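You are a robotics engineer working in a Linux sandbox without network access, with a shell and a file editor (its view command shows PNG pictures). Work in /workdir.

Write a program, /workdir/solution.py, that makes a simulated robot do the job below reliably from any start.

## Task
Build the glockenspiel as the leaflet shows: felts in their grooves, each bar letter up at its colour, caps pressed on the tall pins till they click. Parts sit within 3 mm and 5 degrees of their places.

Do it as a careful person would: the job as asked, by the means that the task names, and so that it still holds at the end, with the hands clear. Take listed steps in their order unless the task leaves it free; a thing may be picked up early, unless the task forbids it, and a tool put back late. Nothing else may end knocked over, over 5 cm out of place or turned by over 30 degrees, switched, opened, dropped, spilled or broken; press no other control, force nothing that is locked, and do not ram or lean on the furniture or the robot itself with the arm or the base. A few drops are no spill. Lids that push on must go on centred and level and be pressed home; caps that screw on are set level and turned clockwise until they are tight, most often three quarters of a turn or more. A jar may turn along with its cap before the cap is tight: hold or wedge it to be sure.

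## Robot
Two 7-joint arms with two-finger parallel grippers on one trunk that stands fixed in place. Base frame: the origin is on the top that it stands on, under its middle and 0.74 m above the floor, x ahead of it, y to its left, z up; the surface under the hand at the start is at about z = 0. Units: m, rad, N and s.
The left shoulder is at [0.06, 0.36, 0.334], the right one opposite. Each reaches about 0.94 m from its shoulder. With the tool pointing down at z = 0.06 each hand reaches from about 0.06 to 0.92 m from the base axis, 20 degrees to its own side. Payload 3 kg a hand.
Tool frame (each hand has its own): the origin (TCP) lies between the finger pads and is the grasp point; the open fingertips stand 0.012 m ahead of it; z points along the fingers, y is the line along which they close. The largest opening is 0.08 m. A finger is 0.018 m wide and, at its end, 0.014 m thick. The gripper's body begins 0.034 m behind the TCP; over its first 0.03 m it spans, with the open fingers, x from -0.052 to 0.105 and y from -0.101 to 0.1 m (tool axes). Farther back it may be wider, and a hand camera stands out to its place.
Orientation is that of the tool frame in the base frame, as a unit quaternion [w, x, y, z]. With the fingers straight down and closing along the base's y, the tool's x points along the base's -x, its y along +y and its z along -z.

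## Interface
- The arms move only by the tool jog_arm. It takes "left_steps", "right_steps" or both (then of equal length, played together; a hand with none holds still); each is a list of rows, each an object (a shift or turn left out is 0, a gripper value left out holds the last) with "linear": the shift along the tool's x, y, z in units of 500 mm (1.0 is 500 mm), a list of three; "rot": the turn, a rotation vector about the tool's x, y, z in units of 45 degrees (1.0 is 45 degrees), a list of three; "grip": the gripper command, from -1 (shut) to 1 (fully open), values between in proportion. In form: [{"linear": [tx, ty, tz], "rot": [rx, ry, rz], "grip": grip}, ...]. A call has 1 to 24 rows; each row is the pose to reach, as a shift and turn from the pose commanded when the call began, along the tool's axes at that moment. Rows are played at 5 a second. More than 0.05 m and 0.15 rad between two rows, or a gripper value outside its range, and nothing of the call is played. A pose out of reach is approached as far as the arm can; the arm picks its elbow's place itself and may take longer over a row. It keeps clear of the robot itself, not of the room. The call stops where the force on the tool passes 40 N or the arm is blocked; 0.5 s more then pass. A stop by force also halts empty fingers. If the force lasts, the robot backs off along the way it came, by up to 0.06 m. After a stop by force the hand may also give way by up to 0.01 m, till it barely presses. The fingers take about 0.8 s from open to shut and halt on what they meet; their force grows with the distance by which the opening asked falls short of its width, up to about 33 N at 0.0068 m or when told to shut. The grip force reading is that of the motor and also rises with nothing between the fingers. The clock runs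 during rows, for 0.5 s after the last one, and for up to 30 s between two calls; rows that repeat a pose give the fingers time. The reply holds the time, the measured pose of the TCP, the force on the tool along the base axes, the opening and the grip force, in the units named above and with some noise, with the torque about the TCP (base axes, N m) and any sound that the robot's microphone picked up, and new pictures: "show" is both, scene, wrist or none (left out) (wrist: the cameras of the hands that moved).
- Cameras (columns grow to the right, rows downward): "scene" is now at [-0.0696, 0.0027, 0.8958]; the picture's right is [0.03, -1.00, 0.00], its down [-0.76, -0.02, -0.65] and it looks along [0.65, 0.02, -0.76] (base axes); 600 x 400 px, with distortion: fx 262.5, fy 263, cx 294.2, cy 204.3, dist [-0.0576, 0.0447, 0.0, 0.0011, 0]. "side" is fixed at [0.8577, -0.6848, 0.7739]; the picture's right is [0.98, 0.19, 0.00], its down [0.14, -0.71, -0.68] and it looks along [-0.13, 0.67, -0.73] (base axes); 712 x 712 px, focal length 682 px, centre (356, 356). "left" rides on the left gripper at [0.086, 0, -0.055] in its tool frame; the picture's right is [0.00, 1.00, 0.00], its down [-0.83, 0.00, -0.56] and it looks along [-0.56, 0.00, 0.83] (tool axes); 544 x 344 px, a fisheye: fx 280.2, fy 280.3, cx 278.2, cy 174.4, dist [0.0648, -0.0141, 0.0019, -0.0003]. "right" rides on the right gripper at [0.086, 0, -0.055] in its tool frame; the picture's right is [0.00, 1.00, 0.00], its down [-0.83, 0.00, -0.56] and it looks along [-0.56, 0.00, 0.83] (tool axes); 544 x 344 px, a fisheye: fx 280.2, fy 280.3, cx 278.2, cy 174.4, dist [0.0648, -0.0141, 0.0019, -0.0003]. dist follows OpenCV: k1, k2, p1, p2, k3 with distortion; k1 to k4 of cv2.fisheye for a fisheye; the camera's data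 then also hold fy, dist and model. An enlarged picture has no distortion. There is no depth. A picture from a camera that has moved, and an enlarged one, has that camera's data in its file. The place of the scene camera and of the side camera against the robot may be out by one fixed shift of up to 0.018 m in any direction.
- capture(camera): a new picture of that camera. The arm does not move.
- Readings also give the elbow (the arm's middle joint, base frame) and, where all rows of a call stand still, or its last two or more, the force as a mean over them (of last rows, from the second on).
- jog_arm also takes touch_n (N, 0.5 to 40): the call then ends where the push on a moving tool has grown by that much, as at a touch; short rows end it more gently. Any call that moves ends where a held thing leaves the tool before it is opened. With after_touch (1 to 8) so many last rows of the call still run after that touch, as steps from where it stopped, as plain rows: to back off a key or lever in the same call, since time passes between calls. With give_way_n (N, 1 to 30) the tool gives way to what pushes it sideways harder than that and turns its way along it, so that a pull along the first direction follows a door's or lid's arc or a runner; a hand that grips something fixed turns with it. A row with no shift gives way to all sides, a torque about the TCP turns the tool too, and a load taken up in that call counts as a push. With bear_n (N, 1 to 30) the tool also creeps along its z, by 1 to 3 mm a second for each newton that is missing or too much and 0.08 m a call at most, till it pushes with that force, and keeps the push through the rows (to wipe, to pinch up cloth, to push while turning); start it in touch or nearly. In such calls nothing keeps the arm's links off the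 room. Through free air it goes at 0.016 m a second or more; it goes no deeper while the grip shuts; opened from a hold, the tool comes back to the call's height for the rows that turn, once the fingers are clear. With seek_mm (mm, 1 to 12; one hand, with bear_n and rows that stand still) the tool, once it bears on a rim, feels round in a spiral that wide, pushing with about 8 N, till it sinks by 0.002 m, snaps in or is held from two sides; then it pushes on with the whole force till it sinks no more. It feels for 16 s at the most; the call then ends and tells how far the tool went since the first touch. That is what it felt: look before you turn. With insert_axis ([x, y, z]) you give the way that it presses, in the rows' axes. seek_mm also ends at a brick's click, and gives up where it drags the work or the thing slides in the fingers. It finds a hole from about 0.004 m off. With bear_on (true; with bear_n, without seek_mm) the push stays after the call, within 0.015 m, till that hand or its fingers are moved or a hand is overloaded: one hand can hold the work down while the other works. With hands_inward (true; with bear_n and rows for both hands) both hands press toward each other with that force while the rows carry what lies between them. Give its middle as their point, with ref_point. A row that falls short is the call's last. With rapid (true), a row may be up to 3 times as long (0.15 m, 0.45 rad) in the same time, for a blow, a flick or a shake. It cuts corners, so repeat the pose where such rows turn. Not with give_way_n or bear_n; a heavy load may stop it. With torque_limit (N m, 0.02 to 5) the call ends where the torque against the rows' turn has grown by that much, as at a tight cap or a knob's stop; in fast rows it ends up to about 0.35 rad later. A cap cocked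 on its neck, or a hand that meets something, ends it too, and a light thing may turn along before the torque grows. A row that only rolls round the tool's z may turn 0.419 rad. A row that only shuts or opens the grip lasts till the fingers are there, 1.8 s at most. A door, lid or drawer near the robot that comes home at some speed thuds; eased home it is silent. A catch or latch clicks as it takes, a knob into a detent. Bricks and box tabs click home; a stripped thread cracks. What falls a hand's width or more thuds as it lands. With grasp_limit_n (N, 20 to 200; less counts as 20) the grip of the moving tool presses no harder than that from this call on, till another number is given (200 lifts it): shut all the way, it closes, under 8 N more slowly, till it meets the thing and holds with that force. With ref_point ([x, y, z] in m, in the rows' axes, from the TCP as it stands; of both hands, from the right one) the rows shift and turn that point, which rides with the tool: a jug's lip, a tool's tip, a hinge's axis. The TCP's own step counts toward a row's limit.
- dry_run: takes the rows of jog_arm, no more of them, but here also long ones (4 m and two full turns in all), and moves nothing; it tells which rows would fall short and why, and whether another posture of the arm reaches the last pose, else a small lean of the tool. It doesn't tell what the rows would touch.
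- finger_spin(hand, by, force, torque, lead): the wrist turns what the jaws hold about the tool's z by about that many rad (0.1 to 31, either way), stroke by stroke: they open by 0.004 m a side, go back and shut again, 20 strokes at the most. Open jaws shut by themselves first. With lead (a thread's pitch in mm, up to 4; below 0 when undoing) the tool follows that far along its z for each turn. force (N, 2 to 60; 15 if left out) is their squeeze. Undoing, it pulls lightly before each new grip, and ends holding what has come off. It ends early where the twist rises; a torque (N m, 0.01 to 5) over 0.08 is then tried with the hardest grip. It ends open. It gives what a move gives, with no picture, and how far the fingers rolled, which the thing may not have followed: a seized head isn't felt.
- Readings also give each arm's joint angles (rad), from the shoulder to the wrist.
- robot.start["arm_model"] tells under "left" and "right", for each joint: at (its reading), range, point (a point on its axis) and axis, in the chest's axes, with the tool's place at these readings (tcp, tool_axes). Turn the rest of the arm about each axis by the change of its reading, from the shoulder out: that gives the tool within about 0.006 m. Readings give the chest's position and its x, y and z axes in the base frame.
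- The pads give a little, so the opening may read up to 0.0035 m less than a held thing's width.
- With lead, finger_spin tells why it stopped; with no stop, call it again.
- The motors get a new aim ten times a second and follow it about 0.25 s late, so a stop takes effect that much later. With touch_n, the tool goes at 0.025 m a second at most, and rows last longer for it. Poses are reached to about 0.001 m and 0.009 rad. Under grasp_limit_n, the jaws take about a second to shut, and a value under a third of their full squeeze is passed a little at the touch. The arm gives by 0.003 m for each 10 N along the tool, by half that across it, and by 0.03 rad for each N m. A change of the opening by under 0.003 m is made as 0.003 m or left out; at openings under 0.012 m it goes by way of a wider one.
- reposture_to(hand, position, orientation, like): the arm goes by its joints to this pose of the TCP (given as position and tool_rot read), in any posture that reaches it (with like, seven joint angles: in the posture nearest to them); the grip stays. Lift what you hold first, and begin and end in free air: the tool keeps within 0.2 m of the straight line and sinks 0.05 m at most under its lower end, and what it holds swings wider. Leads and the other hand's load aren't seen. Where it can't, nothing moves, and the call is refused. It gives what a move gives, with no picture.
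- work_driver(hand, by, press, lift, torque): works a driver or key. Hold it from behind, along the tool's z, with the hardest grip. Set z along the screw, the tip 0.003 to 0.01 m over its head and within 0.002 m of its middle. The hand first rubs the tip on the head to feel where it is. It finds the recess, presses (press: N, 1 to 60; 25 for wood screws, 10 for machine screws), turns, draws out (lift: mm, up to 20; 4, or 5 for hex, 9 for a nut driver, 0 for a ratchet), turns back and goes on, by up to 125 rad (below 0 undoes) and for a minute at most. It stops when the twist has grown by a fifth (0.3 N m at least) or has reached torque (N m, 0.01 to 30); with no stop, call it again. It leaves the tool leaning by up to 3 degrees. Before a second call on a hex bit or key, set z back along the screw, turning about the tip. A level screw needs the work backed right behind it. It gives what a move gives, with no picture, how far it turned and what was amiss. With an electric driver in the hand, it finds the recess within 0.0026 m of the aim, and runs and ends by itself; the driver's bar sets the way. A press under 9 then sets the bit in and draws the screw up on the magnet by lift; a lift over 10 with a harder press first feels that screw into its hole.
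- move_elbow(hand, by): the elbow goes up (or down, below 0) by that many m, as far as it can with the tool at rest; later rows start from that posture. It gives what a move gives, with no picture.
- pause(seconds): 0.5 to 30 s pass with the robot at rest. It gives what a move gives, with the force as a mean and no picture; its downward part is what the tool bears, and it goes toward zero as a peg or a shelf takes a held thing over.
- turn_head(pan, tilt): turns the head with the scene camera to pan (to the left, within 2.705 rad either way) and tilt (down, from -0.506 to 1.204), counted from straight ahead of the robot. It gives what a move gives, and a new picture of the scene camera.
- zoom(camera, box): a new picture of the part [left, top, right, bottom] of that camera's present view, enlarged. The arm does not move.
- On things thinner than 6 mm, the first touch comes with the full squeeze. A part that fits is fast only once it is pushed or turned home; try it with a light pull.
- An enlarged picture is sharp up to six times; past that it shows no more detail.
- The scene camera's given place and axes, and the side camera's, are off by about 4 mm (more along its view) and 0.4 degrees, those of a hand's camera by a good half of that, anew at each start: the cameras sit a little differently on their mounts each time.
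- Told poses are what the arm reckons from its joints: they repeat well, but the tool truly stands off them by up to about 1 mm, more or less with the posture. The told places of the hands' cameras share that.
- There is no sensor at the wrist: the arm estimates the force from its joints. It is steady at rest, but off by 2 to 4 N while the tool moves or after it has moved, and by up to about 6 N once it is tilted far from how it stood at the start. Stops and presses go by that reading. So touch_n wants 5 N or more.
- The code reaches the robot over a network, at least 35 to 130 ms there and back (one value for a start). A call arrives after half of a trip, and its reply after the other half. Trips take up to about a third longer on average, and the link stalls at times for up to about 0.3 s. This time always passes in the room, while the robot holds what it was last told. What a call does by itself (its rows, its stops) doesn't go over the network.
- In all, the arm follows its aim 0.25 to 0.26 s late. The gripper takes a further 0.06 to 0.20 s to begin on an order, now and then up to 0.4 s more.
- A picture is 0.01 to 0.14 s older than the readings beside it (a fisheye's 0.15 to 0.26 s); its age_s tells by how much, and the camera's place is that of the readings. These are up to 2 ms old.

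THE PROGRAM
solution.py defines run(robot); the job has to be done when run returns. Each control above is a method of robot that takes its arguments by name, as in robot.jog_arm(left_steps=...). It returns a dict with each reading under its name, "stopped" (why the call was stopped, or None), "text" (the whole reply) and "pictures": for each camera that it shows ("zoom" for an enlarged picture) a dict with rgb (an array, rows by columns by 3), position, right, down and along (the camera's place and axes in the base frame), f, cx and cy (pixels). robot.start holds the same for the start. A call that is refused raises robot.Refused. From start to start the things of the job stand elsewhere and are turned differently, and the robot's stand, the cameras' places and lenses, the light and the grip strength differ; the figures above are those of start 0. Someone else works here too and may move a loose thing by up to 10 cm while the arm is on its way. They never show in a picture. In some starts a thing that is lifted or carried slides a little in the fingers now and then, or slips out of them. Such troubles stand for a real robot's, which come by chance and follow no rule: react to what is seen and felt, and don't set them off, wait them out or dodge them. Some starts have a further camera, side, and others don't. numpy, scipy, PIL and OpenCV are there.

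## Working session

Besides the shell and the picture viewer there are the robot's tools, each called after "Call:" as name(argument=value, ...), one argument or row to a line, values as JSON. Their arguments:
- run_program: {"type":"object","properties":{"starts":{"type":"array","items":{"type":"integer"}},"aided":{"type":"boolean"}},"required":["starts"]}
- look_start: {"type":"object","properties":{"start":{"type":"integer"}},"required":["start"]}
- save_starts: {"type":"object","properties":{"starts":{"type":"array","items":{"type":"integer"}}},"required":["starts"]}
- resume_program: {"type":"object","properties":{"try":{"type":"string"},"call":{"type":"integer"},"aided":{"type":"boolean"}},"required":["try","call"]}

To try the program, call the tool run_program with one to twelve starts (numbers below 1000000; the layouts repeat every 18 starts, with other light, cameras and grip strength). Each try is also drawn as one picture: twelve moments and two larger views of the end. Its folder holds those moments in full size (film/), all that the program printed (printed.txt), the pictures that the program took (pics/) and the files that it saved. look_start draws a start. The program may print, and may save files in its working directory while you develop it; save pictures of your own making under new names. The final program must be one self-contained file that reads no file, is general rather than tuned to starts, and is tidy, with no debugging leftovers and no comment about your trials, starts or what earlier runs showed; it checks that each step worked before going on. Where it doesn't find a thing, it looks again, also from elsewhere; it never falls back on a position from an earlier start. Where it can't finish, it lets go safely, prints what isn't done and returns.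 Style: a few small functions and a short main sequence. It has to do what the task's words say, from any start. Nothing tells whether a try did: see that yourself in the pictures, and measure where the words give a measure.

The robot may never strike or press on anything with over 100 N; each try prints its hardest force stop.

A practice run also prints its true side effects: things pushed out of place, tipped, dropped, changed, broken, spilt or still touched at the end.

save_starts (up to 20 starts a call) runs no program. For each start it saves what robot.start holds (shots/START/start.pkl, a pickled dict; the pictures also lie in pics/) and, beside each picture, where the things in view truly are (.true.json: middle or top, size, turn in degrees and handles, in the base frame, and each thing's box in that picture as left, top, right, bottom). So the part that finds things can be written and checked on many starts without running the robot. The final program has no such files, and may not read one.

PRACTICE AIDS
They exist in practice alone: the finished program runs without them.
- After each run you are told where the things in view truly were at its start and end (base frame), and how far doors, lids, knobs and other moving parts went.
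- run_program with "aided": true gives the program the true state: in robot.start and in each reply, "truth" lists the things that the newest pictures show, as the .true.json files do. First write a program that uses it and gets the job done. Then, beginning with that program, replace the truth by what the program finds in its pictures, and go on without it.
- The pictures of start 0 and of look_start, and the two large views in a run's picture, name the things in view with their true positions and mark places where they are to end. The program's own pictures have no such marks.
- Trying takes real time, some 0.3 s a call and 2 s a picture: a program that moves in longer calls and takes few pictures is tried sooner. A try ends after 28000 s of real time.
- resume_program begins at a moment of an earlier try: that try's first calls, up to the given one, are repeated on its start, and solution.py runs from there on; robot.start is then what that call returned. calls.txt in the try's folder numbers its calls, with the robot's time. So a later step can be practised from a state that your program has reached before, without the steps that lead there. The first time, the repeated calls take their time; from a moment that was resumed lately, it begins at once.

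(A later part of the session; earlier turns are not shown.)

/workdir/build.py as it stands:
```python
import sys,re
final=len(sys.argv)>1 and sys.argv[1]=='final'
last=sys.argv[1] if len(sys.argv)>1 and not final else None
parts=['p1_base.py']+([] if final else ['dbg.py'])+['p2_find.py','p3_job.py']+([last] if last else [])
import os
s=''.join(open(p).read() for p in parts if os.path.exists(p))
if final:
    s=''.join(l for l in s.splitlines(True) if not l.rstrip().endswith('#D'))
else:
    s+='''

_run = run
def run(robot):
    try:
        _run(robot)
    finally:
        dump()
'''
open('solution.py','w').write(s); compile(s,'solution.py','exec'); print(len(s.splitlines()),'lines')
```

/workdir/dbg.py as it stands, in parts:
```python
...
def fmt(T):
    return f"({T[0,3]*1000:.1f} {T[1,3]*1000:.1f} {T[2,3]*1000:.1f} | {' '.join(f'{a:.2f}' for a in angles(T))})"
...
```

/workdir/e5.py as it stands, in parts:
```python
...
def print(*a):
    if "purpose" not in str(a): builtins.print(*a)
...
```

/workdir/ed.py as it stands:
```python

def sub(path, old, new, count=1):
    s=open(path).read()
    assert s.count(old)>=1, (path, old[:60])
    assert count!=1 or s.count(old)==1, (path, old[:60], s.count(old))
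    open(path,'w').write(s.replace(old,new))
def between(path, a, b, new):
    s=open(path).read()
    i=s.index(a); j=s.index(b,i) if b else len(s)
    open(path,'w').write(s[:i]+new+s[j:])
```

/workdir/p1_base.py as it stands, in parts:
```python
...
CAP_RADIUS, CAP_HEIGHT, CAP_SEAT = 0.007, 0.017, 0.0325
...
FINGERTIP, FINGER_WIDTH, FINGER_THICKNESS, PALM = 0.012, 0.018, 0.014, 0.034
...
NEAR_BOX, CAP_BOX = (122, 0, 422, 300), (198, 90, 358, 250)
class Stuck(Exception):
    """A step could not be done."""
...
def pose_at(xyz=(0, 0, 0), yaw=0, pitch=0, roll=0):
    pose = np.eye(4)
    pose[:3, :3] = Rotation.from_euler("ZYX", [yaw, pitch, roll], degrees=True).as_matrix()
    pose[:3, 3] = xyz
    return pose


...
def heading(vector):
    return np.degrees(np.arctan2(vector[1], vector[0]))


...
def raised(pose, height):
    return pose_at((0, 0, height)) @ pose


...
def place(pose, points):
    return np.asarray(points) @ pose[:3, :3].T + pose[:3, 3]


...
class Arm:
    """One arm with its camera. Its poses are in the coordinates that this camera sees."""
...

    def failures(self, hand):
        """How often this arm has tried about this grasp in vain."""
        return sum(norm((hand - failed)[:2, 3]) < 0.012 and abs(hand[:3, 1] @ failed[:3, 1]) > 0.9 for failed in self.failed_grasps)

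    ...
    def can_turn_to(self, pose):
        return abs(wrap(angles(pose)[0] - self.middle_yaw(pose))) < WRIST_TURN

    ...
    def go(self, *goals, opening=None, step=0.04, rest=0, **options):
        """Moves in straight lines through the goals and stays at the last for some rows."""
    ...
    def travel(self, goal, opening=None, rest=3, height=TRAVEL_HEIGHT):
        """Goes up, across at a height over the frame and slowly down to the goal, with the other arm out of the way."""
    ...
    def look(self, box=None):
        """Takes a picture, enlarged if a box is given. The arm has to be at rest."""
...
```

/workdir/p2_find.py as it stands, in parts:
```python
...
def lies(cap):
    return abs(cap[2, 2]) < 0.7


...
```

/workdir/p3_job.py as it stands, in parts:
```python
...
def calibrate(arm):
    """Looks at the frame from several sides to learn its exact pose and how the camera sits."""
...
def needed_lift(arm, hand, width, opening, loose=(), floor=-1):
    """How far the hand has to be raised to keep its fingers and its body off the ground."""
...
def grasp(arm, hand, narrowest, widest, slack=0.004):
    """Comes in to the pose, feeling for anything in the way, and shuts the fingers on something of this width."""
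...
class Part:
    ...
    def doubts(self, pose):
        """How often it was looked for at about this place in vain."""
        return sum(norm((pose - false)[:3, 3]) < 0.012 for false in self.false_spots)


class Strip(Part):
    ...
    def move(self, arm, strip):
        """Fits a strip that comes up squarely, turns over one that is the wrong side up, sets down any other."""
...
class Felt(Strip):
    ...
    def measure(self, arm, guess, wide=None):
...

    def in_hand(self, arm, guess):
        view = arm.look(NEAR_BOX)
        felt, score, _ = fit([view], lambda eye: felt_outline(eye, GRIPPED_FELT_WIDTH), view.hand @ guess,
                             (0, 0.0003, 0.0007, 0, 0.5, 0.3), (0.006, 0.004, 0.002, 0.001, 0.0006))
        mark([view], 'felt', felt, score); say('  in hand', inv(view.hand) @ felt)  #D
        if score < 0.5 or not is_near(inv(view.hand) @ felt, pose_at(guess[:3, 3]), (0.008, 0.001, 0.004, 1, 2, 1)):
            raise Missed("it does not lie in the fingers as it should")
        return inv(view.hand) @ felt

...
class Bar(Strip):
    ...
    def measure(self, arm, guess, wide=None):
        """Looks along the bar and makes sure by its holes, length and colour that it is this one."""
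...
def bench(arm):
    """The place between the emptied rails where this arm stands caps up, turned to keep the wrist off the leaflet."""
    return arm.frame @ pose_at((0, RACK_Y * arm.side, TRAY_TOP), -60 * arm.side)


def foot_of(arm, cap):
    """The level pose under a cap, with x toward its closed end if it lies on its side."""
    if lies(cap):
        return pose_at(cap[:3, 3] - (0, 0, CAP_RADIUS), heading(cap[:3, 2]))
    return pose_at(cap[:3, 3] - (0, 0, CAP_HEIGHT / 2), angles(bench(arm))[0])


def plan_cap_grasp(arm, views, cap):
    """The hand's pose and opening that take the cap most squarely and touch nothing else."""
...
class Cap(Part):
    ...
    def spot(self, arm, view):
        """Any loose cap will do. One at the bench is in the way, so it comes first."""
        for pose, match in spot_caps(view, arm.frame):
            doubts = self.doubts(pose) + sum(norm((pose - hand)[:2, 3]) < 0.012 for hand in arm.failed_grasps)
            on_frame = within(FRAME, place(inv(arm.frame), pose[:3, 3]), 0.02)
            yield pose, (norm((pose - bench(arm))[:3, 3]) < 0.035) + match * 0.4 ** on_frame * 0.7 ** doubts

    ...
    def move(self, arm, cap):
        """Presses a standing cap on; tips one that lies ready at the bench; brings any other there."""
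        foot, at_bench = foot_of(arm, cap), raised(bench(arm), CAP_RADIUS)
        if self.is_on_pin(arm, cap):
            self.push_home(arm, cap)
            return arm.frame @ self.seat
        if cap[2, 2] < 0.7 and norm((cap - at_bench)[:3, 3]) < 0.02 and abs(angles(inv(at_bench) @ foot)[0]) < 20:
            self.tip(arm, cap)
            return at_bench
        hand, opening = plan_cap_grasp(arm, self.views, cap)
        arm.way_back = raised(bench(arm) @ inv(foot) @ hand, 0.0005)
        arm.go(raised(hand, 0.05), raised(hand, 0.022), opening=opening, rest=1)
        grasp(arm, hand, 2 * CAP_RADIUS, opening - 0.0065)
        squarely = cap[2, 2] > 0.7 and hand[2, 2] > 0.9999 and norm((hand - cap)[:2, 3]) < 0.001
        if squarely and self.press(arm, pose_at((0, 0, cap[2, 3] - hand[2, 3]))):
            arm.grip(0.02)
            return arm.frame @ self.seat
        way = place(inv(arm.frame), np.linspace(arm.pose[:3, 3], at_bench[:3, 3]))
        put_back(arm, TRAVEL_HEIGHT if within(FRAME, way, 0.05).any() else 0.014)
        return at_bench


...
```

```bash
cd /workdir && python3 - <<'E'
from ed import *
B,F,P='p1_base.py','p2_find.py','p3_job.py'
sub(B,'''    def failures(self, hand):''','''    def failures_near(self, pose):
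        return sum(norm((pose - failed)[:2, 3]) < 0.015 for failed in self.failed_grasps)

    def failures(self, hand):''')
sub(P,'self.doubts(pose) + sum(norm((pose - hand)[:2, 3]) < 0.012 for hand in arm.failed_grasps)','self.doubts(pose) + arm.failures_near(pose) / 2')
sub(P,'''    def in_hand(self, arm, guess):
        view = arm.look(NEAR_BOX)
        cap,''','''    def shove(self, arm, cap):
        """Pushes a lying cap along its axis toward the bench, with an edge of the fingertips. Returns where it should be."""
        foot = foot_of(arm, cap)
        foot = foot @ pose_at(yaw=180 * (place(inv(foot), bench(arm)[:3, 3])[0] < 0))
        edge = pose_at(pitch=30) @ pose_at((-FINGER_WIDTH / 2, 0, FINGERTIP), yaw=180 * (not arm.can_turn_to(foot)))
        start, end = (foot @ pose_at((x, 0, 0.0115)) @ edge for x in (-0.012, 0.032))
        arm.failed_grasps.append(foot)
        arm.travel(raised(start, 0.015 + needed_lift(arm, start, 0, 0)), opening=0, rest=1)
        if not arm.go(start, step=0.004, rest=1, touch_n=7):
            arm.go(raised(arm.pose, 0.001))
        arm.go(end, step=0.004, touch_n=9)
        return arm.pose @ inv(edge) @ pose_at((0.01, 0, -0.0045))

    def in_hand(self, arm, guess):
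        view = arm.look(NEAR_BOX)
        cap,''')
sub(P,'''        hand, opening = plan_cap_grasp(arm, self.views, cap)
''','''        if lies(cap) and arm.failures_near(cap) % 2:
            return self.shove(arm, cap)
        hand, opening = plan_cap_grasp(arm, self.views, cap)
''')
sub(P,'grasp(arm, hand, 2 * CAP_RADIUS, opening - 0.0065)','grasp(arm, hand, 2 * CAP_RADIUS, opening - 0.0065, slack=0.006)')
E
cat > e7.py <<'E'


def run(robot):
    left, right = Arm(robot, "left"), Arm(robot, "right")
    left.other, right.other, left.fitted = right, left, right.fitted
    calibrate(right); arm = right
    part = Cap(0)
    guess = arm.frame @ pose_at((0.124, -0.456, -0.031))
    global put_back
    def put_back(arm, h):
        arm.go(raised(arm.pose, 0.03), rest=3); print('HELD', arm.opening); raise Stuck('done')
    for k in range(10):
        cap = part.measure(arm, guess)
        if cap is None: return print('lost')
        print('cap', fmt(cap), round(heading(cap[:3, 2])))
        try:
            guess = part.move(arm, cap); print('  shoved', fmt(guess))
        except Missed as m:
            print('  ', m); guess = cap
        except Stuck: return
E
python3 build.py e7.py
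```

```text
1402 lines
```

Call:
run_program(
  starts=[50,14],
)

```text
start 50: the program ran to its end; ended at 83 s after 41 calls; force stops 0; side effects: gl cap3 is still touched; picture: runs/019_start50/film.png
truly, at the start (base frame, m): felt strip middle [0.722, 0.01, 0.019], turned 90.0 degrees; felt strip middle [0.769, 0.01, 0.019], turned 90.0 degrees; low c chime bar middle [0.63, -0.28, 0.024], turned 180.0 degrees; d chime bar middle [0.52, -0.28, 0.024], turned 180.0 degrees; e chime bar middle [0.685, -0.28, 0.024], turned 180.0 degrees; f chime bar middle [0.575, -0.28, 0.024], turned 180.0 degrees; g chime bar middle [0.63, 0.3, 0.024], turned 180.0 degrees; a chime bar middle [0.52, 0.3, 0.024], turned 180.0 degrees; b chime bar middle [0.685, 0.3, 0.024], turned 180.0 degrees; high c chime bar middle [0.575, 0.3, 0.024], turned 180.0 degrees; pin cap middle [0.779, -0.193, 0.019], turned 144.0 degrees; pin cap middle [0.73, -0.276, 0.019], turned -121.0 degrees; pin cap middle [0.784, -0.31, 0.019], turned -179.0 degrees; pin cap middle [0.719, -0.446, 0.007], turned -104.0 degrees; pin cap middle [0.758, 0.21, 0.021], turned -90.0 degrees; pin cap middle [0.808, 0.245, 0.007], turned 14.0 degrees
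truly, at the end (base frame, m): felt strip middle [0.722, 0.01, 0.019], turned 90.0 degrees; felt strip middle [0.769, 0.01, 0.019], turned 90.0 degrees; low c chime bar middle [0.63, -0.28, 0.024], turned 180.0 degrees; d chime bar middle [0.52, -0.28, 0.024], turned 180.0 degrees; e chime bar middle [0.685, -0.28, 0.024], turned 180.0 degrees; f chime bar middle [0.575, -0.28, 0.024], turned 180.0 degrees; g chime bar middle [0.63, 0.3, 0.024], turned 180.0 degrees; a chime bar middle [0.52, 0.3, 0.024], turned 180.0 degrees; b chime bar middle [0.685, 0.3, 0.024], turned 180.0 degrees; high c chime bar middle [0.575, 0.3, 0.024], turned 180.0 degrees; pin cap middle [0.779, -0.193, 0.019], turned 144.0 degrees; pin cap middle [0.73, -0.276, 0.019], turned -121.0 degrees; pin cap middle [0.784, -0.31, 0.019], turned -179.0 degrees; pin cap middle [0.679, -0.448, 0.037], turned -99.0 degrees; pin cap middle [0.758, 0.21, 0.021], turned -90.0 degrees; pin cap middle [0.808, 0.245, 0.007], turned 14.0 degrees
cap (720.2 -447.0 8.0 | 169.58 88.72 2.44) 167
   the fingers met something on their way
cap (719.6 -446.8 7.2 | -29.55 89.62 164.55) 166
  shoved (679.6 -436.9 8.5 | 166.04 0.22 -0.32)
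cap (678.0 -447.6 7.2 | 145.87 89.23 -10.87) 157
HELD 0.0113

start 14: the program ran to its end; ended at 108 s after 51 calls; force stops 0; side effects: gl cap3 is still touched; picture: runs/019_start14/film.png
truly, at the start (base frame, m): felt strip middle [0.722, 0.01, 0.019], turned 90.0 degrees; felt strip middle [0.769, 0.01, 0.019], turned 90.0 degrees; low c chime bar middle [0.63, -0.28, 0.024], turned -180.0 degrees; d chime bar middle [0.52, -0.28, 0.024], turned -180.0 degrees; e chime bar middle [0.685, -0.28, 0.024], turned 180.0 degrees; f chime bar middle [0.575, -0.28, 0.024], turned -180.0 degrees; g chime bar middle [0.63, 0.3, 0.024], turned -180.0 degrees; a chime bar middle [0.52, 0.3, 0.024], turned -180.0 degrees; b chime bar middle [0.685, 0.3, 0.024], turned -180.0 degrees; high c chime bar middle [0.575, 0.3, 0.024], turned -180.0 degrees; pin cap middle [0.779, -0.193, 0.019], turned 144.0 degrees; pin cap middle [0.73, -0.276, 0.019], turned -121.0 degrees; pin cap middle [0.784, -0.31, 0.019], turned -179.0 degrees; pin cap middle [0.719, -0.446, 0.007], turned -103.0 degrees; pin cap middle [0.758, 0.21, 0.021], turned -90.0 degrees; pin cap middle [0.808, 0.245, 0.007], turned 14.0 degrees
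truly, at the end (base frame, m): felt strip middle [0.722, 0.01, 0.019], turned 90.0 degrees; felt strip middle [0.769, 0.01, 0.019], turned 90.0 degrees; low c chime bar middle [0.63, -0.28, 0.024], turned -180.0 degrees; d chime bar middle [0.52, -0.28, 0.024], turned -180.0 degrees; e chime bar middle [0.685, -0.28, 0.024], turned 180.0 degrees; f chime bar middle [0.575, -0.28, 0.024], turned -180.0 degrees; g chime bar middle [0.63, 0.3, 0.024], turned -180.0 degrees; a chime bar middle [0.52, 0.3, 0.024], turned -180.0 degrees; b chime bar middle [0.685, 0.3, 0.024], turned -180.0 degrees; high c chime bar middle [0.575, 0.3, 0.024], turned -180.0 degrees; pin cap middle [0.779, -0.193, 0.019], turned 144.0 degrees; pin cap middle [0.73, -0.276, 0.019], turned -121.0 degrees; pin cap middle [0.784, -0.31, 0.019], turned -179.0 degrees; pin cap middle [0.673, -0.449, 0.037], turned 4.0 degrees; pin cap middle [0.758, 0.21, 0.021], turned -90.0 degrees; pin cap middle [0.808, 0.245, 0.007], turned 14.0 degrees
cap (719.9 -445.6 6.8 | -24.69 89.47 169.75) 166
   the fingers met something on their way
cap (720.0 -445.5 6.8 | -11.05 88.56 -174.93) 164
  shoved (679.9 -433.4 6.4 | 163.43 -0.11 0.10)
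cap (672.6 -447.9 6.7 | -96.21 89.42 -173.79) 78
HELD 0.0156
```

```bash
cd /workdir && ls && wc -l p1_base.py p2_find.py p3_job.py
```

```text
a1.py
a2.py
a3.py
a4.py
a5.py
build.py
dbg.py
e2.py
e3.py
e4.py
e5.py
e6.py
e7.py
ed.py
explib.py
mkres.py
mont.py
off.py
old_p1_v2.py
old_p1_v3.py
old_p2_v2.py
old_p2_v3.py
old_p3_job_v1.py
old_p3_v2.py
old_p3_v3.py
p1_base.py
p2_find.py
p3_job.py
pics
runs
shots
show.py
solution.py
start0
sw.py
t1.py
t10.py
t11.py
t12.py
t13.py
t14.py
t15.py
t16.py
t17.py
t18.py
t19.py
t2.py
t20.py
t21.py
t22.py
t3.py
t4.py
t5.py
t6.py
t7.py
t8.py
t9.py
tmp
tr.py
vis.py
  462 p1_base.py
  247 p2_find.py
  637 p3_job.py
 1346 total
```

```bash
cd /workdir && cat p1_base.py
```

```text
"""Builds the glockenspiel: two felts, eight bars from low C upward, then eight caps.

Poses are 4x4 matrices in the base frame. A hand's pose is its tool frame turned so that x is
ahead and z is up when the fingers point down; its camera then sits behind it, on the -x side.
A positive pitch raises the camera. Lengths are in metres, angles in degrees.
"""
import re
from contextlib import suppress
from copy import copy
from itertools import product

import cv2
import numpy as np
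from numpy.linalg import inv, norm
from scipy.spatial.transform import Rotation
import pickle, time  #D

# The kit. The frame's origin is the middle of its top; x points from the tall pins to the short
# ones and y from low C to high C. Felts and bars lie along their x, a cap's closed end is its +z.
TABLE_TOP, TRAY_TOP, BAR_TOP = -0.038, -0.026, 0.020
TRAY, TABLE = (-0.112, 0.205, -0.400, 0.400), (-0.22, 0.245, -0.48, 0.48)
RAIL_HEIGHT, RACK_Y, RAIL_Y, BRACKET_HEIGHT = 0.009, 0.29, 0.045, 0.012
FRAME, FREE_PLACE = (-0.0695, 0.0695, -0.164, 0.164), (0.125, 0, TRAY_TOP)
NOTES = ("low C", "D", "E", "F", "G", "A", "B", "high C")
COLOURS = ((170, 35, 40), (215, 100, 40), (220, 175, 50), (60, 130, 65),
           (60, 140, 135), (55, 75, 150), (115, 65, 145), (230, 115, 150))
WOOD, BLUE, STEEL, RED = (175, 115, 60), (85, 100, 130), (150, 135, 135), (130, 30, 35)
NOTE_Y = (np.arange(8) - 3.5) * 0.036
PIN_X = 0.048 - 0.002 * np.arange(8)
TALL_PIN, SHORT_PIN, PIN_RADIUS, DOT_RADIUS = 0.0325, 0.0254, 0.0019, 0.00765
GROOVE_X, GROOVE_SLANT, GROOVE_WALL = 0.0285, np.degrees(np.arctan(1 / 18)), 0.005
FELT, GRIPPED_FELT_WIDTH = np.array([0.290, 0.010, 0.014]), 0.0087
BARS = [np.array([0.175 * 2 ** (-step / 24), 0.024, 0.006]) for step in (0, 2, 4, 5, 7, 9, 11, 12)]
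STICKER_RADIUS, HOLE_RADIUS = 0.0095, 0.0029
CAP_RADIUS, CAP_HEIGHT, CAP_SEAT = 0.007, 0.017, 0.0325

# The hand, in its own frame.
FLIP = np.diag([-1.0, 1, -1, 1])
FINGERTIP, FINGER_WIDTH, FINGER_THICKNESS, PALM = 0.012, 0.018, 0.014, 0.034
WRIST, WRIST_TURN, REACH, OVERREACH, TRAVEL_HEIGHT = 0.21, 155, 0.775, 0.07, 0.062
CAMERA = np.array([[0, 0.8272, 0.5619, -0.086], [1, 0, 0, 0], [0, 0.5619, -0.8272, 0.055], [0, 0, 0, 1]])
NEAR_BOX, CAP_BOX = (122, 0, 422, 300), (198, 90, 358, 250)


class Stuck(Exception):
    """A step could not be done."""


class Missed(Exception):
    """An attempt went wrong and can be made again."""


# ---------------------------------------------------------------- geometry

def pose_at(xyz=(0, 0, 0), yaw=0, pitch=0, roll=0):
    pose = np.eye(4)
    pose[:3, :3] = Rotation.from_euler("ZYX", [yaw, pitch, roll], degrees=True).as_matrix()
    pose[:3, 3] = xyz
    return pose


def angles(pose):
    return Rotation.from_matrix(pose[:3, :3]).as_euler("ZYX", degrees=True)


def heading(vector):
    return np.degrees(np.arctan2(vector[1], vector[0]))


def wrap(angle, period=360):
    return (angle + period / 2) % period - period / 2


def raised(pose, height):
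    return pose_at((0, 0, height)) @ pose


def nudged(pose, change):
    """The pose after a shift and a rotation vector (rad) along its own axes."""
    step = np.eye(4)
    step[:3, :3] = cv2.Rodrigues(np.array(change[3:], float))[0]
    step[:3, 3] = change[:3]
    return pose @ step


def difference(a, b):
    """Shift and rotation vector (rad) that lead from a to b, along the axes of a."""
    step = inv(a) @ b
    return np.r_[step[:3, 3], Rotation.from_matrix(step[:3, :3]).as_rotvec()]


def place(pose, points):
    return np.asarray(points) @ pose[:3, :3].T + pose[:3, 3]


def within(box, points, margin=0.0):
    return np.all((points[..., :2] > np.array(box[0:4:2]) - margin) & (points[..., :2] < np.array(box[1:4:2]) + margin), -1)


# ---------------------------------------------------------------- pictures

class View:
    """A picture of a hand's camera, with the camera's and the hand's pose."""

    def __init__(self, picture, mount, opening, frame):
        told = np.eye(4)
        u, _, vt = np.linalg.svd(np.array([picture[k] for k in ("right", "down", "along")]).T)
        told[:3, :3], told[:3, 3] = u @ vt, picture["position"]
        self.hand, self.camera, self.opening, self.frame = told @ inv(CAMERA), told @ mount, opening, frame
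        self.focal = np.array([picture["f"], picture.get("fy", picture["f"])])
        self.centre = np.array([picture["cx"], picture["cy"]]) - 0.5
        self.fisheye = picture["dist"] if picture.get("model") == "fisheye" else None
        self.log = np.log(cv2.GaussianBlur(np.float32(picture["rgb"]), (0, 0), 0.7) + 6)

    def project(self, points, camera=None):
        p = place(inv(self.camera if camera is None else camera), points)
        if self.fisheye is None:
            return self.centre + self.focal * p[..., :2] / np.maximum(p[..., 2:], 1e-3)
        radius = norm(p[..., :2], axis=-1, keepdims=True) + 1e-12
        angle = np.arctan2(radius, p[..., 2:])
        bent = angle * np.polyval([*self.fisheye[::-1], 1], angle ** 2)
        return self.centre + self.focal * p[..., :2] * bent / radius

    def brightness(self):
        """The same view in the grey of its brightest channel, in which black stands out from any colour."""
        grey = copy(self)
        grey.log = np.dstack([cv2.GaussianBlur(self.log.max(axis=-1), (0, 0), 0.7)] * 3)
        return grey

    def sample(self, pixels):
        return cv2.remap(self.log, np.float32(pixels), None, cv2.INTER_LINEAR, borderMode=cv2.BORDER_REPLICATE)

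    def sees(self, points, margin=2):
        """Which points are in the picture and not behind the fingers or the gripper's body."""
        pixels = self.project(points)
        seen = np.all((pixels > margin) & (pixels < np.array(self.log.shape[1::-1]) - margin - 1), axis=-1)
        eye, p = CAMERA[:3, 3], place(inv(self.hand), points)
        for x in (-FINGER_WIDTH / 2, 0, FINGER_WIDTH / 2):
            share = (x - eye[0]) / np.maximum(p[..., :1] - eye[0], 1e-6)
            _, y, z = np.moveaxis(eye + share * (p - eye), -1, 0)
            out = np.abs(y) - self.opening / 2
            finger = (z > -FINGERTIP - 0.001) & (out > -0.002) & (out < 0.018 + 0.5 * np.maximum(z, 0))
            seen &= ~((share[..., 0] < 1) & (finger | (z > 0.022)))
        return seen

    def behind_frame(self, points):
        if self.frame is None:
            return np.zeros(len(points), bool)
        eye, p = (place(inv(self.frame), at) for at in (self.camera[:3, 3], points))
        return (p[:, 2] < -0.004) & within(FRAME, eye + (p - eye) * eye[2] / np.maximum(eye[2] - p[:, 2:], 1e-6), 0.001)

    def from_above(self, middle, size, pixel):
        """The plane of a pose as a map of log colours (rows along x), and where that map is valid."""
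        x, y = (np.arange(-(s / 2 // pixel), s / 2 // pixel + 1) * pixel for s in size)
        points = place(middle, np.stack(np.broadcast_arrays(x[:, None], y, 0), -1))
        return self.sample(self.project(points)), self.sees(points), points


# ---------------------------------------------------------------- outlines and their fit
# An outline is a table with a row for each point on an edge: the point, the edge's direction
# (anticlockwise round the thing, as seen) and the log colour of the inside less that of the
# outside, or zeros where that is unknown.

def edge_rows(points, directions, contrast):
    contrast = np.array(contrast, float) / (norm(contrast) or 1)
    return np.hstack(np.broadcast_arrays(points, directions, contrast[None]))


def line(a, b, count, contrast=(0, 0, 0)):
    a, b = np.array(a, float), np.array(b, float)
    return edge_rows(a + (np.arange(count)[:, None] + 0.5) / count * (b - a), (b - a) / norm(b - a), contrast)


def circle(middle, radius, count, contrast=(0, 0, 0)):
    turn = np.arange(count) * 2 * np.pi / count
    out = np.stack([np.cos(turn), np.sin(turn), 0 * turn], 1)
    return edge_rows(middle + radius * out, np.cross([0, 0, 1], out), contrast)


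def hue_step(inside, outside):
    step = np.log(np.array(inside, float) / outside)
    return step - step.mean()


def silhouette(corners, eye, spacing, contrast):
    """The outline of the convex body with these corners as it is seen from the eye."""
    ahead = -eye / norm(eye)
    right = np.cross(ahead, [0.01, 1, 0.02] if abs(ahead[1]) < 0.9 else [1, 0, 0])
    rays = corners - eye
    flat = rays @ np.array([right, np.cross(right, ahead)]).T / np.maximum(rays @ ahead, 1e-3)[:, None]
    hull = corners[cv2.convexHull(np.float32(flat), returnPoints=False)[:, 0]]
    return np.vstack([line(a, b, max(1, round(norm(b - a) / spacing)), contrast)
                      for a, b in zip(hull, np.roll(hull, -1, 0))])


def top_outline(size, eye, spacing, contrast):
    """The edges of a box's top behind which the eye sees the background."""
    corners = np.array([(1, -1, 1), (1, 1, 1), (-1, 1, 1), (-1, -1, 1)]) * size / 2
    rows = [line(a, b, max(6, round(norm(b - a) / spacing)), contrast)
            for a, b in zip(corners, np.roll(corners, -1, 0)) if np.cross(b - a, eye - a)[2] > 0]
    return np.vstack(rows)


def frame_outline(eye, covered=0):
    """The dots that no bar covers yet, the tips of the pins and the edges of the wood."""
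    rows = [circle((0, NOTE_Y[i], 0), DOT_RADIUS, 24, hue_step(COLOURS[i], WOOD)) for i in range(covered, 8)]
    for x, y in zip(PIN_X, NOTE_Y):
        rows += [circle((-x, y, TALL_PIN), 0.001, 6), circle((x, y, SHORT_PIN), 0.001, 6)]
    _, x, _, y = FRAME
    corners = np.array([(x, -y, 0), (x, y, 0), (-x, y, 0), (-x, -y, 0)])
    for a, b in zip(corners, np.roll(corners, -1, 0)):
        if np.cross(b - a, eye - a)[2] > 0:
            rows.append(line(0.8 * a + 0.2 * b, 0.2 * a + 0.8 * b, 16, hue_step(WOOD, BLUE)))
    return np.vstack(rows)


def felt_outline(eye, width=FELT[1]):
    return top_outline(np.array([FELT[0], width, FELT[2]]) - (0.001, 0.0003, 0.0006), eye, 0.004, (1, -1, 0))


def strip_outline(size, eye, contrast):
    """The outline of a strip that may lie on any side, less a face that is seen too slantwise to show its colour."""
    corners = np.array(list(product((-1, 1), repeat=3)))
    facing = corners[:, 1:] * (eye[1:] - np.sign(eye[1:]) * size[1:] / 2) / norm(eye[1:])
    return silhouette(corners[facing.max(axis=1) > 0.3] * size / 2, eye, 0.005, contrast)


def fallen_felt_outline(eye):
    return strip_outline(FELT - 0.0005, eye, (1, -1, 0))


def bar_outline(note, fallen=False):
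    """The holes and the edges of the face that is turned to the eye, and the sticker if it is on that face."""
    size = BARS[note]
    sticker = circle((0, 0, size[2] / 2), STICKER_RADIUS, 24, hue_step(COLOURS[note], STEEL))
    holes = np.vstack([circle((side * PIN_X[note], 0, size[2] / 2), HOLE_RADIUS, 16) for side in (-1, 1)])

    def outline(eye):
        turn = np.array([1, 1, 1] if eye[2] > 0 else [1, -1, -1])
        eye = eye * turn
        rows = [strip_outline(size, eye, (0, 0, 0)) if fallen else top_outline(size, eye, 0.005, (0, 0, 0))]
        if eye[2] > 0.25 * norm(eye):
            rows += [holes, sticker] if turn[2] > 0 else [holes]
        return np.vstack(rows) * np.r_[turn, turn, 1, 1, 1]

    return outline


def cap_outline(eye):
    rings = ((0.0068, -0.0083), (0.0068, 0.0057), (0.0046, 0.0083))
    corners = np.vstack([circle((0, 0, z), radius, 32)[:, :3] for radius, z in rings])
    return silhouette(corners, eye, 0.0012, (-1, -1, -1))


def find_edges(view, outline, pose, reach):
    """Looks across each visible point of the outline, up to reach (m) away, for the best edge."""
    rows = outline(place(inv(pose), view.camera[:3, 3]))
    points = place(pose, rows[:, :3])
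    rows = rows[view.sees(points) & ~view.behind_frame(points)]
    if len(rows) == 0:
        return np.zeros((0, 3)), np.zeros((0, 2)), np.zeros((0, 2)), np.zeros(0), np.zeros(0)
    points = place(pose, rows[:, :3])
    pixels = view.project(points)
    along = view.project(place(pose, rows[:, :3] + 1e-4 * rows[:, 3:6])) - pixels
    along /= norm(along, axis=1, keepdims=True) + 1e-12
    outward = along[:, ::-1] * (-1, 1)
    scale = view.focal[0] / norm(points - view.camera[:3, 3], axis=1)
    span = max(2.0, reach * np.median(scale))
    offsets = np.arange(-np.ceil(span) - 1, np.ceil(span) + 1.1, 0.5)
    probes = pixels[:, None] + offsets[:, None] * outward[:, None]
    profile = sum(view.sample(probes + k * along[:, None]) for k in (-1.5, 0, 1.5)) / 3
    steps = profile[:, :-2] - profile[:, 2:]
    known = rows[:, 6:].any(axis=1, keepdims=True)
    strength = np.where(known, np.einsum("nkc,nc->nk", steps, rows[:, 6:]), norm(steps, axis=2))
    best = (strength * (1 - 0.5 * (offsets[1:-1] / offsets[-1]) ** 2))[:, 1:-1].argmax(axis=1) + 1
    before, peak, after = (strength[np.arange(len(rows)), best + k] for k in (-1, 0, 1))
    shift = offsets[best + 1] + 0.5 * np.clip(0.5 * (before - after) / np.minimum(before - 2 * peak + after, -1e-6), -1, 1)
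    return rows[:, :3], pixels + shift[:, None] * outward, outward, np.clip(peak / 0.08, 0, 1), scale


def fit(views, outline, pose, spread, reaches, mount_spread=(0,) * 6):
    """Fits a pose, and if asked the camera's mount, to the edges in the views.

    spread is how far each of the pose's six values may be off (m, degrees). Returns the pose,
    the share of the outline that lies on edges, and the change of the mount.
    """
    spread = np.r_[spread, mount_spread] * np.tile([1, 1, 1, np.pi / 180, np.pi / 180, np.pi / 180], 2)
    free, change = np.flatnonzero(spread), np.zeros(12)
    cameras = [view.camera for view in views]

    def misses(change):
        return np.concatenate([
            np.sum((view.project(place(nudged(pose, change[:6]), points), nudged(camera, change[6:])) - pixels) * outward, 1) / scale
            for view, camera, (points, pixels, outward, _, scale) in zip(views, cameras, edges)])

    for reach in reaches:
        edges = [find_edges(view, outline, nudged(pose, change[:6]), reach) for view in views]
        trust = np.concatenate([found[3] for found in edges])
        if len(trust) < 10:
            return pose, 0.0, np.zeros(6)
        noise = max(reach / 4, 0.00015)
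        for _ in range(3):
            miss = misses(change)
            slope = np.stack([misses(change + 1e-6 * np.eye(12)[k]) - miss for k in free], 1) / 1e-6 * spread[free]
            weight = trust / (noise ** 2 + miss ** 2) / 4
            change[free] -= spread[free] * np.linalg.solve(
                slope.T @ (slope * weight[:, None]) + np.eye(len(free)),
                slope.T @ (weight * miss) + change[free] / spread[free])
        for view, camera in zip(views, cameras):
            view.camera = nudged(camera, change[6:])
    scale = np.concatenate([found[4] for found in edges])
    tolerance = np.maximum(0.0002, 0.7 / scale)
    return nudged(pose, change[:6]), np.mean(trust * np.exp(-0.5 * (misses(change) / tolerance) ** 2)), change[6:]


# ---------------------------------------------------------------- the arms

class Arm:
    """One arm with its camera. Its poses are in the coordinates that this camera sees."""

    def __init__(self, robot, name):
        self.robot, self.name, self.side = robot, name, 1 if name == "left" else -1
        self.shoulder = np.array([0.06, 0.36 * self.side, 0.334])
        self.reading, self.bias, self.mount = robot.start, np.zeros(3), np.eye(4)
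        self.frame, self.other, self.parked = None, None, False
        self.load, self.way_back, self.free_place, self.clicks = 0, None, pose_at(FREE_PLACE, 90), 0
        self.fitted, self.failed_grasps = [], []

    @property
    def pose(self):
        w, *xyz = self.reading[self.name + "_tool_rot"]
        tool = pose_at(self.reading[self.name + "_position"] + self.bias)
        tool[:3, :3] = Rotation.from_quat([*xyz, w]).as_matrix()
        return tool @ FLIP

    @property
    def opening(self):
        return self.reading[self.name + "_width"]

    def overreach(self, pose):
        """How far a place lies past the middle of the frame, on the other arm's side."""
        return max(0, -self.side * place(inv(self.frame), pose[:3, 3])[1])

    def failures_near(self, pose):
        return sum(norm((pose - failed)[:2, 3]) < 0.015 for failed in self.failed_grasps)

    def failures(self, hand):
        """How often this arm has tried about this grasp in vain."""
        return sum(norm((hand - failed)[:2, 3]) < 0.012 and abs(hand[:3, 1] @ failed[:3, 1]) > 0.9 for failed in self.failed_grasps)

    def play(self, path, opening=None, **options):
        """Runs through the poses of a path. False if the motion was stopped on the way."""
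        start = self.pose
        for first in range(0, len(path), 20):
            rows = []
            for pose in path[first:first + 20]:
                step = difference(start @ FLIP, pose @ FLIP)
                rows.append({"linear": list(step[:3] / 0.5), "rot": list(step[3:] / (np.pi / 4))})
                if opening is not None:
                    rows[-1]["grip"] = float(np.clip(opening / 0.04 - 1, -1, 1))
            self.reading = self.robot.jog_arm(**{self.name + "_steps": rows}, **options)
            trace(self, path, opening, options)  #D
            self.clicks += bool(re.search(r"heard.*(snap|click)", self.reading["text"]))
            if self.load and abs(self.opening - self.load) > 0.003:
                self.load = self.opening if self.opening > 0.002 else 0
                raise Missed("it has shifted in the fingers" if self.load else "it has slipped out of the fingers")
            if self.reading["stopped"]:
                return False
            start = pose
        return True

    def middle_yaw(self, pose):
        """The yaw in the middle of the wrist's range at this place."""
        return heading(pose[:3, 3] - self.shoulder) - 45 * self.side

    def coordinates(self, pose):
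        """Position, yaw within the wrist's range, and the tilt about the base's x and y that follows it."""
        axis = np.cross((0, 0, 1), pose[:3, 2])
        tilt = axis * np.arctan2(norm(axis), pose[2, 2]) / (norm(axis) or 1)
        yaw, middle = heading(Rotation.from_rotvec(-tilt).apply(pose[:3, 0])), self.middle_yaw(pose)
        return np.r_[pose[:3, 3], middle + wrap(yaw - middle), np.degrees(tilt[:2])]

    def can_turn_to(self, pose):
        return abs(wrap(angles(pose)[0] - self.middle_yaw(pose))) < WRIST_TURN

    def leaned(self, pose):
        """The pose, leaning toward the shoulder as far as it takes to reach it."""
        toward = heading(self.shoulder - pose[:3, 3])
        for lean in range(0, 31, 2):
            turn = pose_at(pose[:3, 3], toward)
            result = turn @ pose_at(pitch=lean) @ inv(turn) @ pose
            if norm(place(result, (0, 0, WRIST)) - self.shoulder) < REACH:
                break
        return result

    def go(self, *goals, opening=None, step=0.04, rest=0, **options):
        """Moves in straight lines through the goals and stays at the last for some rows."""
        path = [self.pose]
        for goal in goals:
            a, b = self.coordinates(path[-1]), self.coordinates(goal)
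            count = int(max(norm(b[:3] - a[:3]) / step, np.abs(b[3:] - a[3:]).sum() / 8)) + 1
            path += [nudged(pose_at(c[:3]), (0, 0, 0, *np.radians(c[4:]), 0)) @ pose_at(yaw=c[3])
                     for c in np.linspace(a, b, count + 1)[1:]]
        return self.play(path[1:] + path[-1:] * rest, opening, **options)

    def travel(self, goal, opening=None, rest=3, height=TRAVEL_HEIGHT):
        """Goes up, across at a height over the frame and slowly down to the goal, with the other arm out of the way."""
        self.other.park()
        self.parked = False
        height += -TABLE_TOP if self.frame is None else self.frame[2, 3]
        up, over = (raised(pose, max(0, height - pose[2, 3])) for pose in (self.pose, goal))
        risen = self.pose[2, 3] > height - 0.005 or self.go(up, step=0.025)
        self.raise_elbow()
        down = np.linspace(over, goal, int((over - goal)[2, 3] / 0.012) + 2)
        if not (risen and self.go(over, *down, opening=opening, rest=rest)):
            raise Missed(f"the {self.name} arm was stopped on its way")

    def park(self):
        if not self.parked:
            self.go(raised(self.pose, max(0, 0.16 - self.pose[2, 3])), pose_at((0.5, 0.52 * self.side, 0.3)))
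            self.parked = True

    def elbow_swing(self):
        """How far the elbow has swung from straight above the arm, inward if positive."""
        along = place(self.pose, (0, 0, WRIST)) - self.shoulder
        left = np.cross((0, 0, 1), along)
        up, elbow = np.cross(along / norm(along), left), self.reading[self.name + "_elbow"] - self.shoulder
        return -self.side * heading((elbow @ up, elbow @ left))

    def raise_elbow(self):
        """Keeps the elbow from drifting down, where the leaflet's stand is."""
        for _ in range(3):
            if not -45 < self.elbow_swing() < 20:
                with suppress(self.robot.Refused):
                    self.reading = self.robot.move_elbow(hand=self.name, by=0.2)
                    trace(self, [self.pose], None, 'elbow')  #D

    def grip(self, opening):
        self.load = 0
        self.play([self.pose] * 2, opening)

    def squeeze(self, narrowest, widest):
        """Shuts the fingers on something that should be of this width."""
        opening = self.opening
        self.grip(0)
        width = self.opening
        if not narrowest - 0.004 < width < widest + 0.0005:
            self.grip(opening)
            raise Missed(f"the fingers shut to {width * 1000:.0f} mm")
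        self.load = width

    def look(self, box=None):
        """Takes a picture, enlarged if a box is given. The arm has to be at rest."""
        self.raise_elbow()
        if box is None:
            picture = self.robot.capture(camera=self.name)["pictures"][self.name]
        else:
            picture = self.robot.zoom(camera=self.name, box=[float(v) for v in box])["pictures"]["zoom"]
        view = View(picture, self.mount, self.opening, self.frame)
        self.bias = view.hand[:3, 3] - self.reading[self.name + "_position"]
        keep(self, view, picture)  #D
        return view
```

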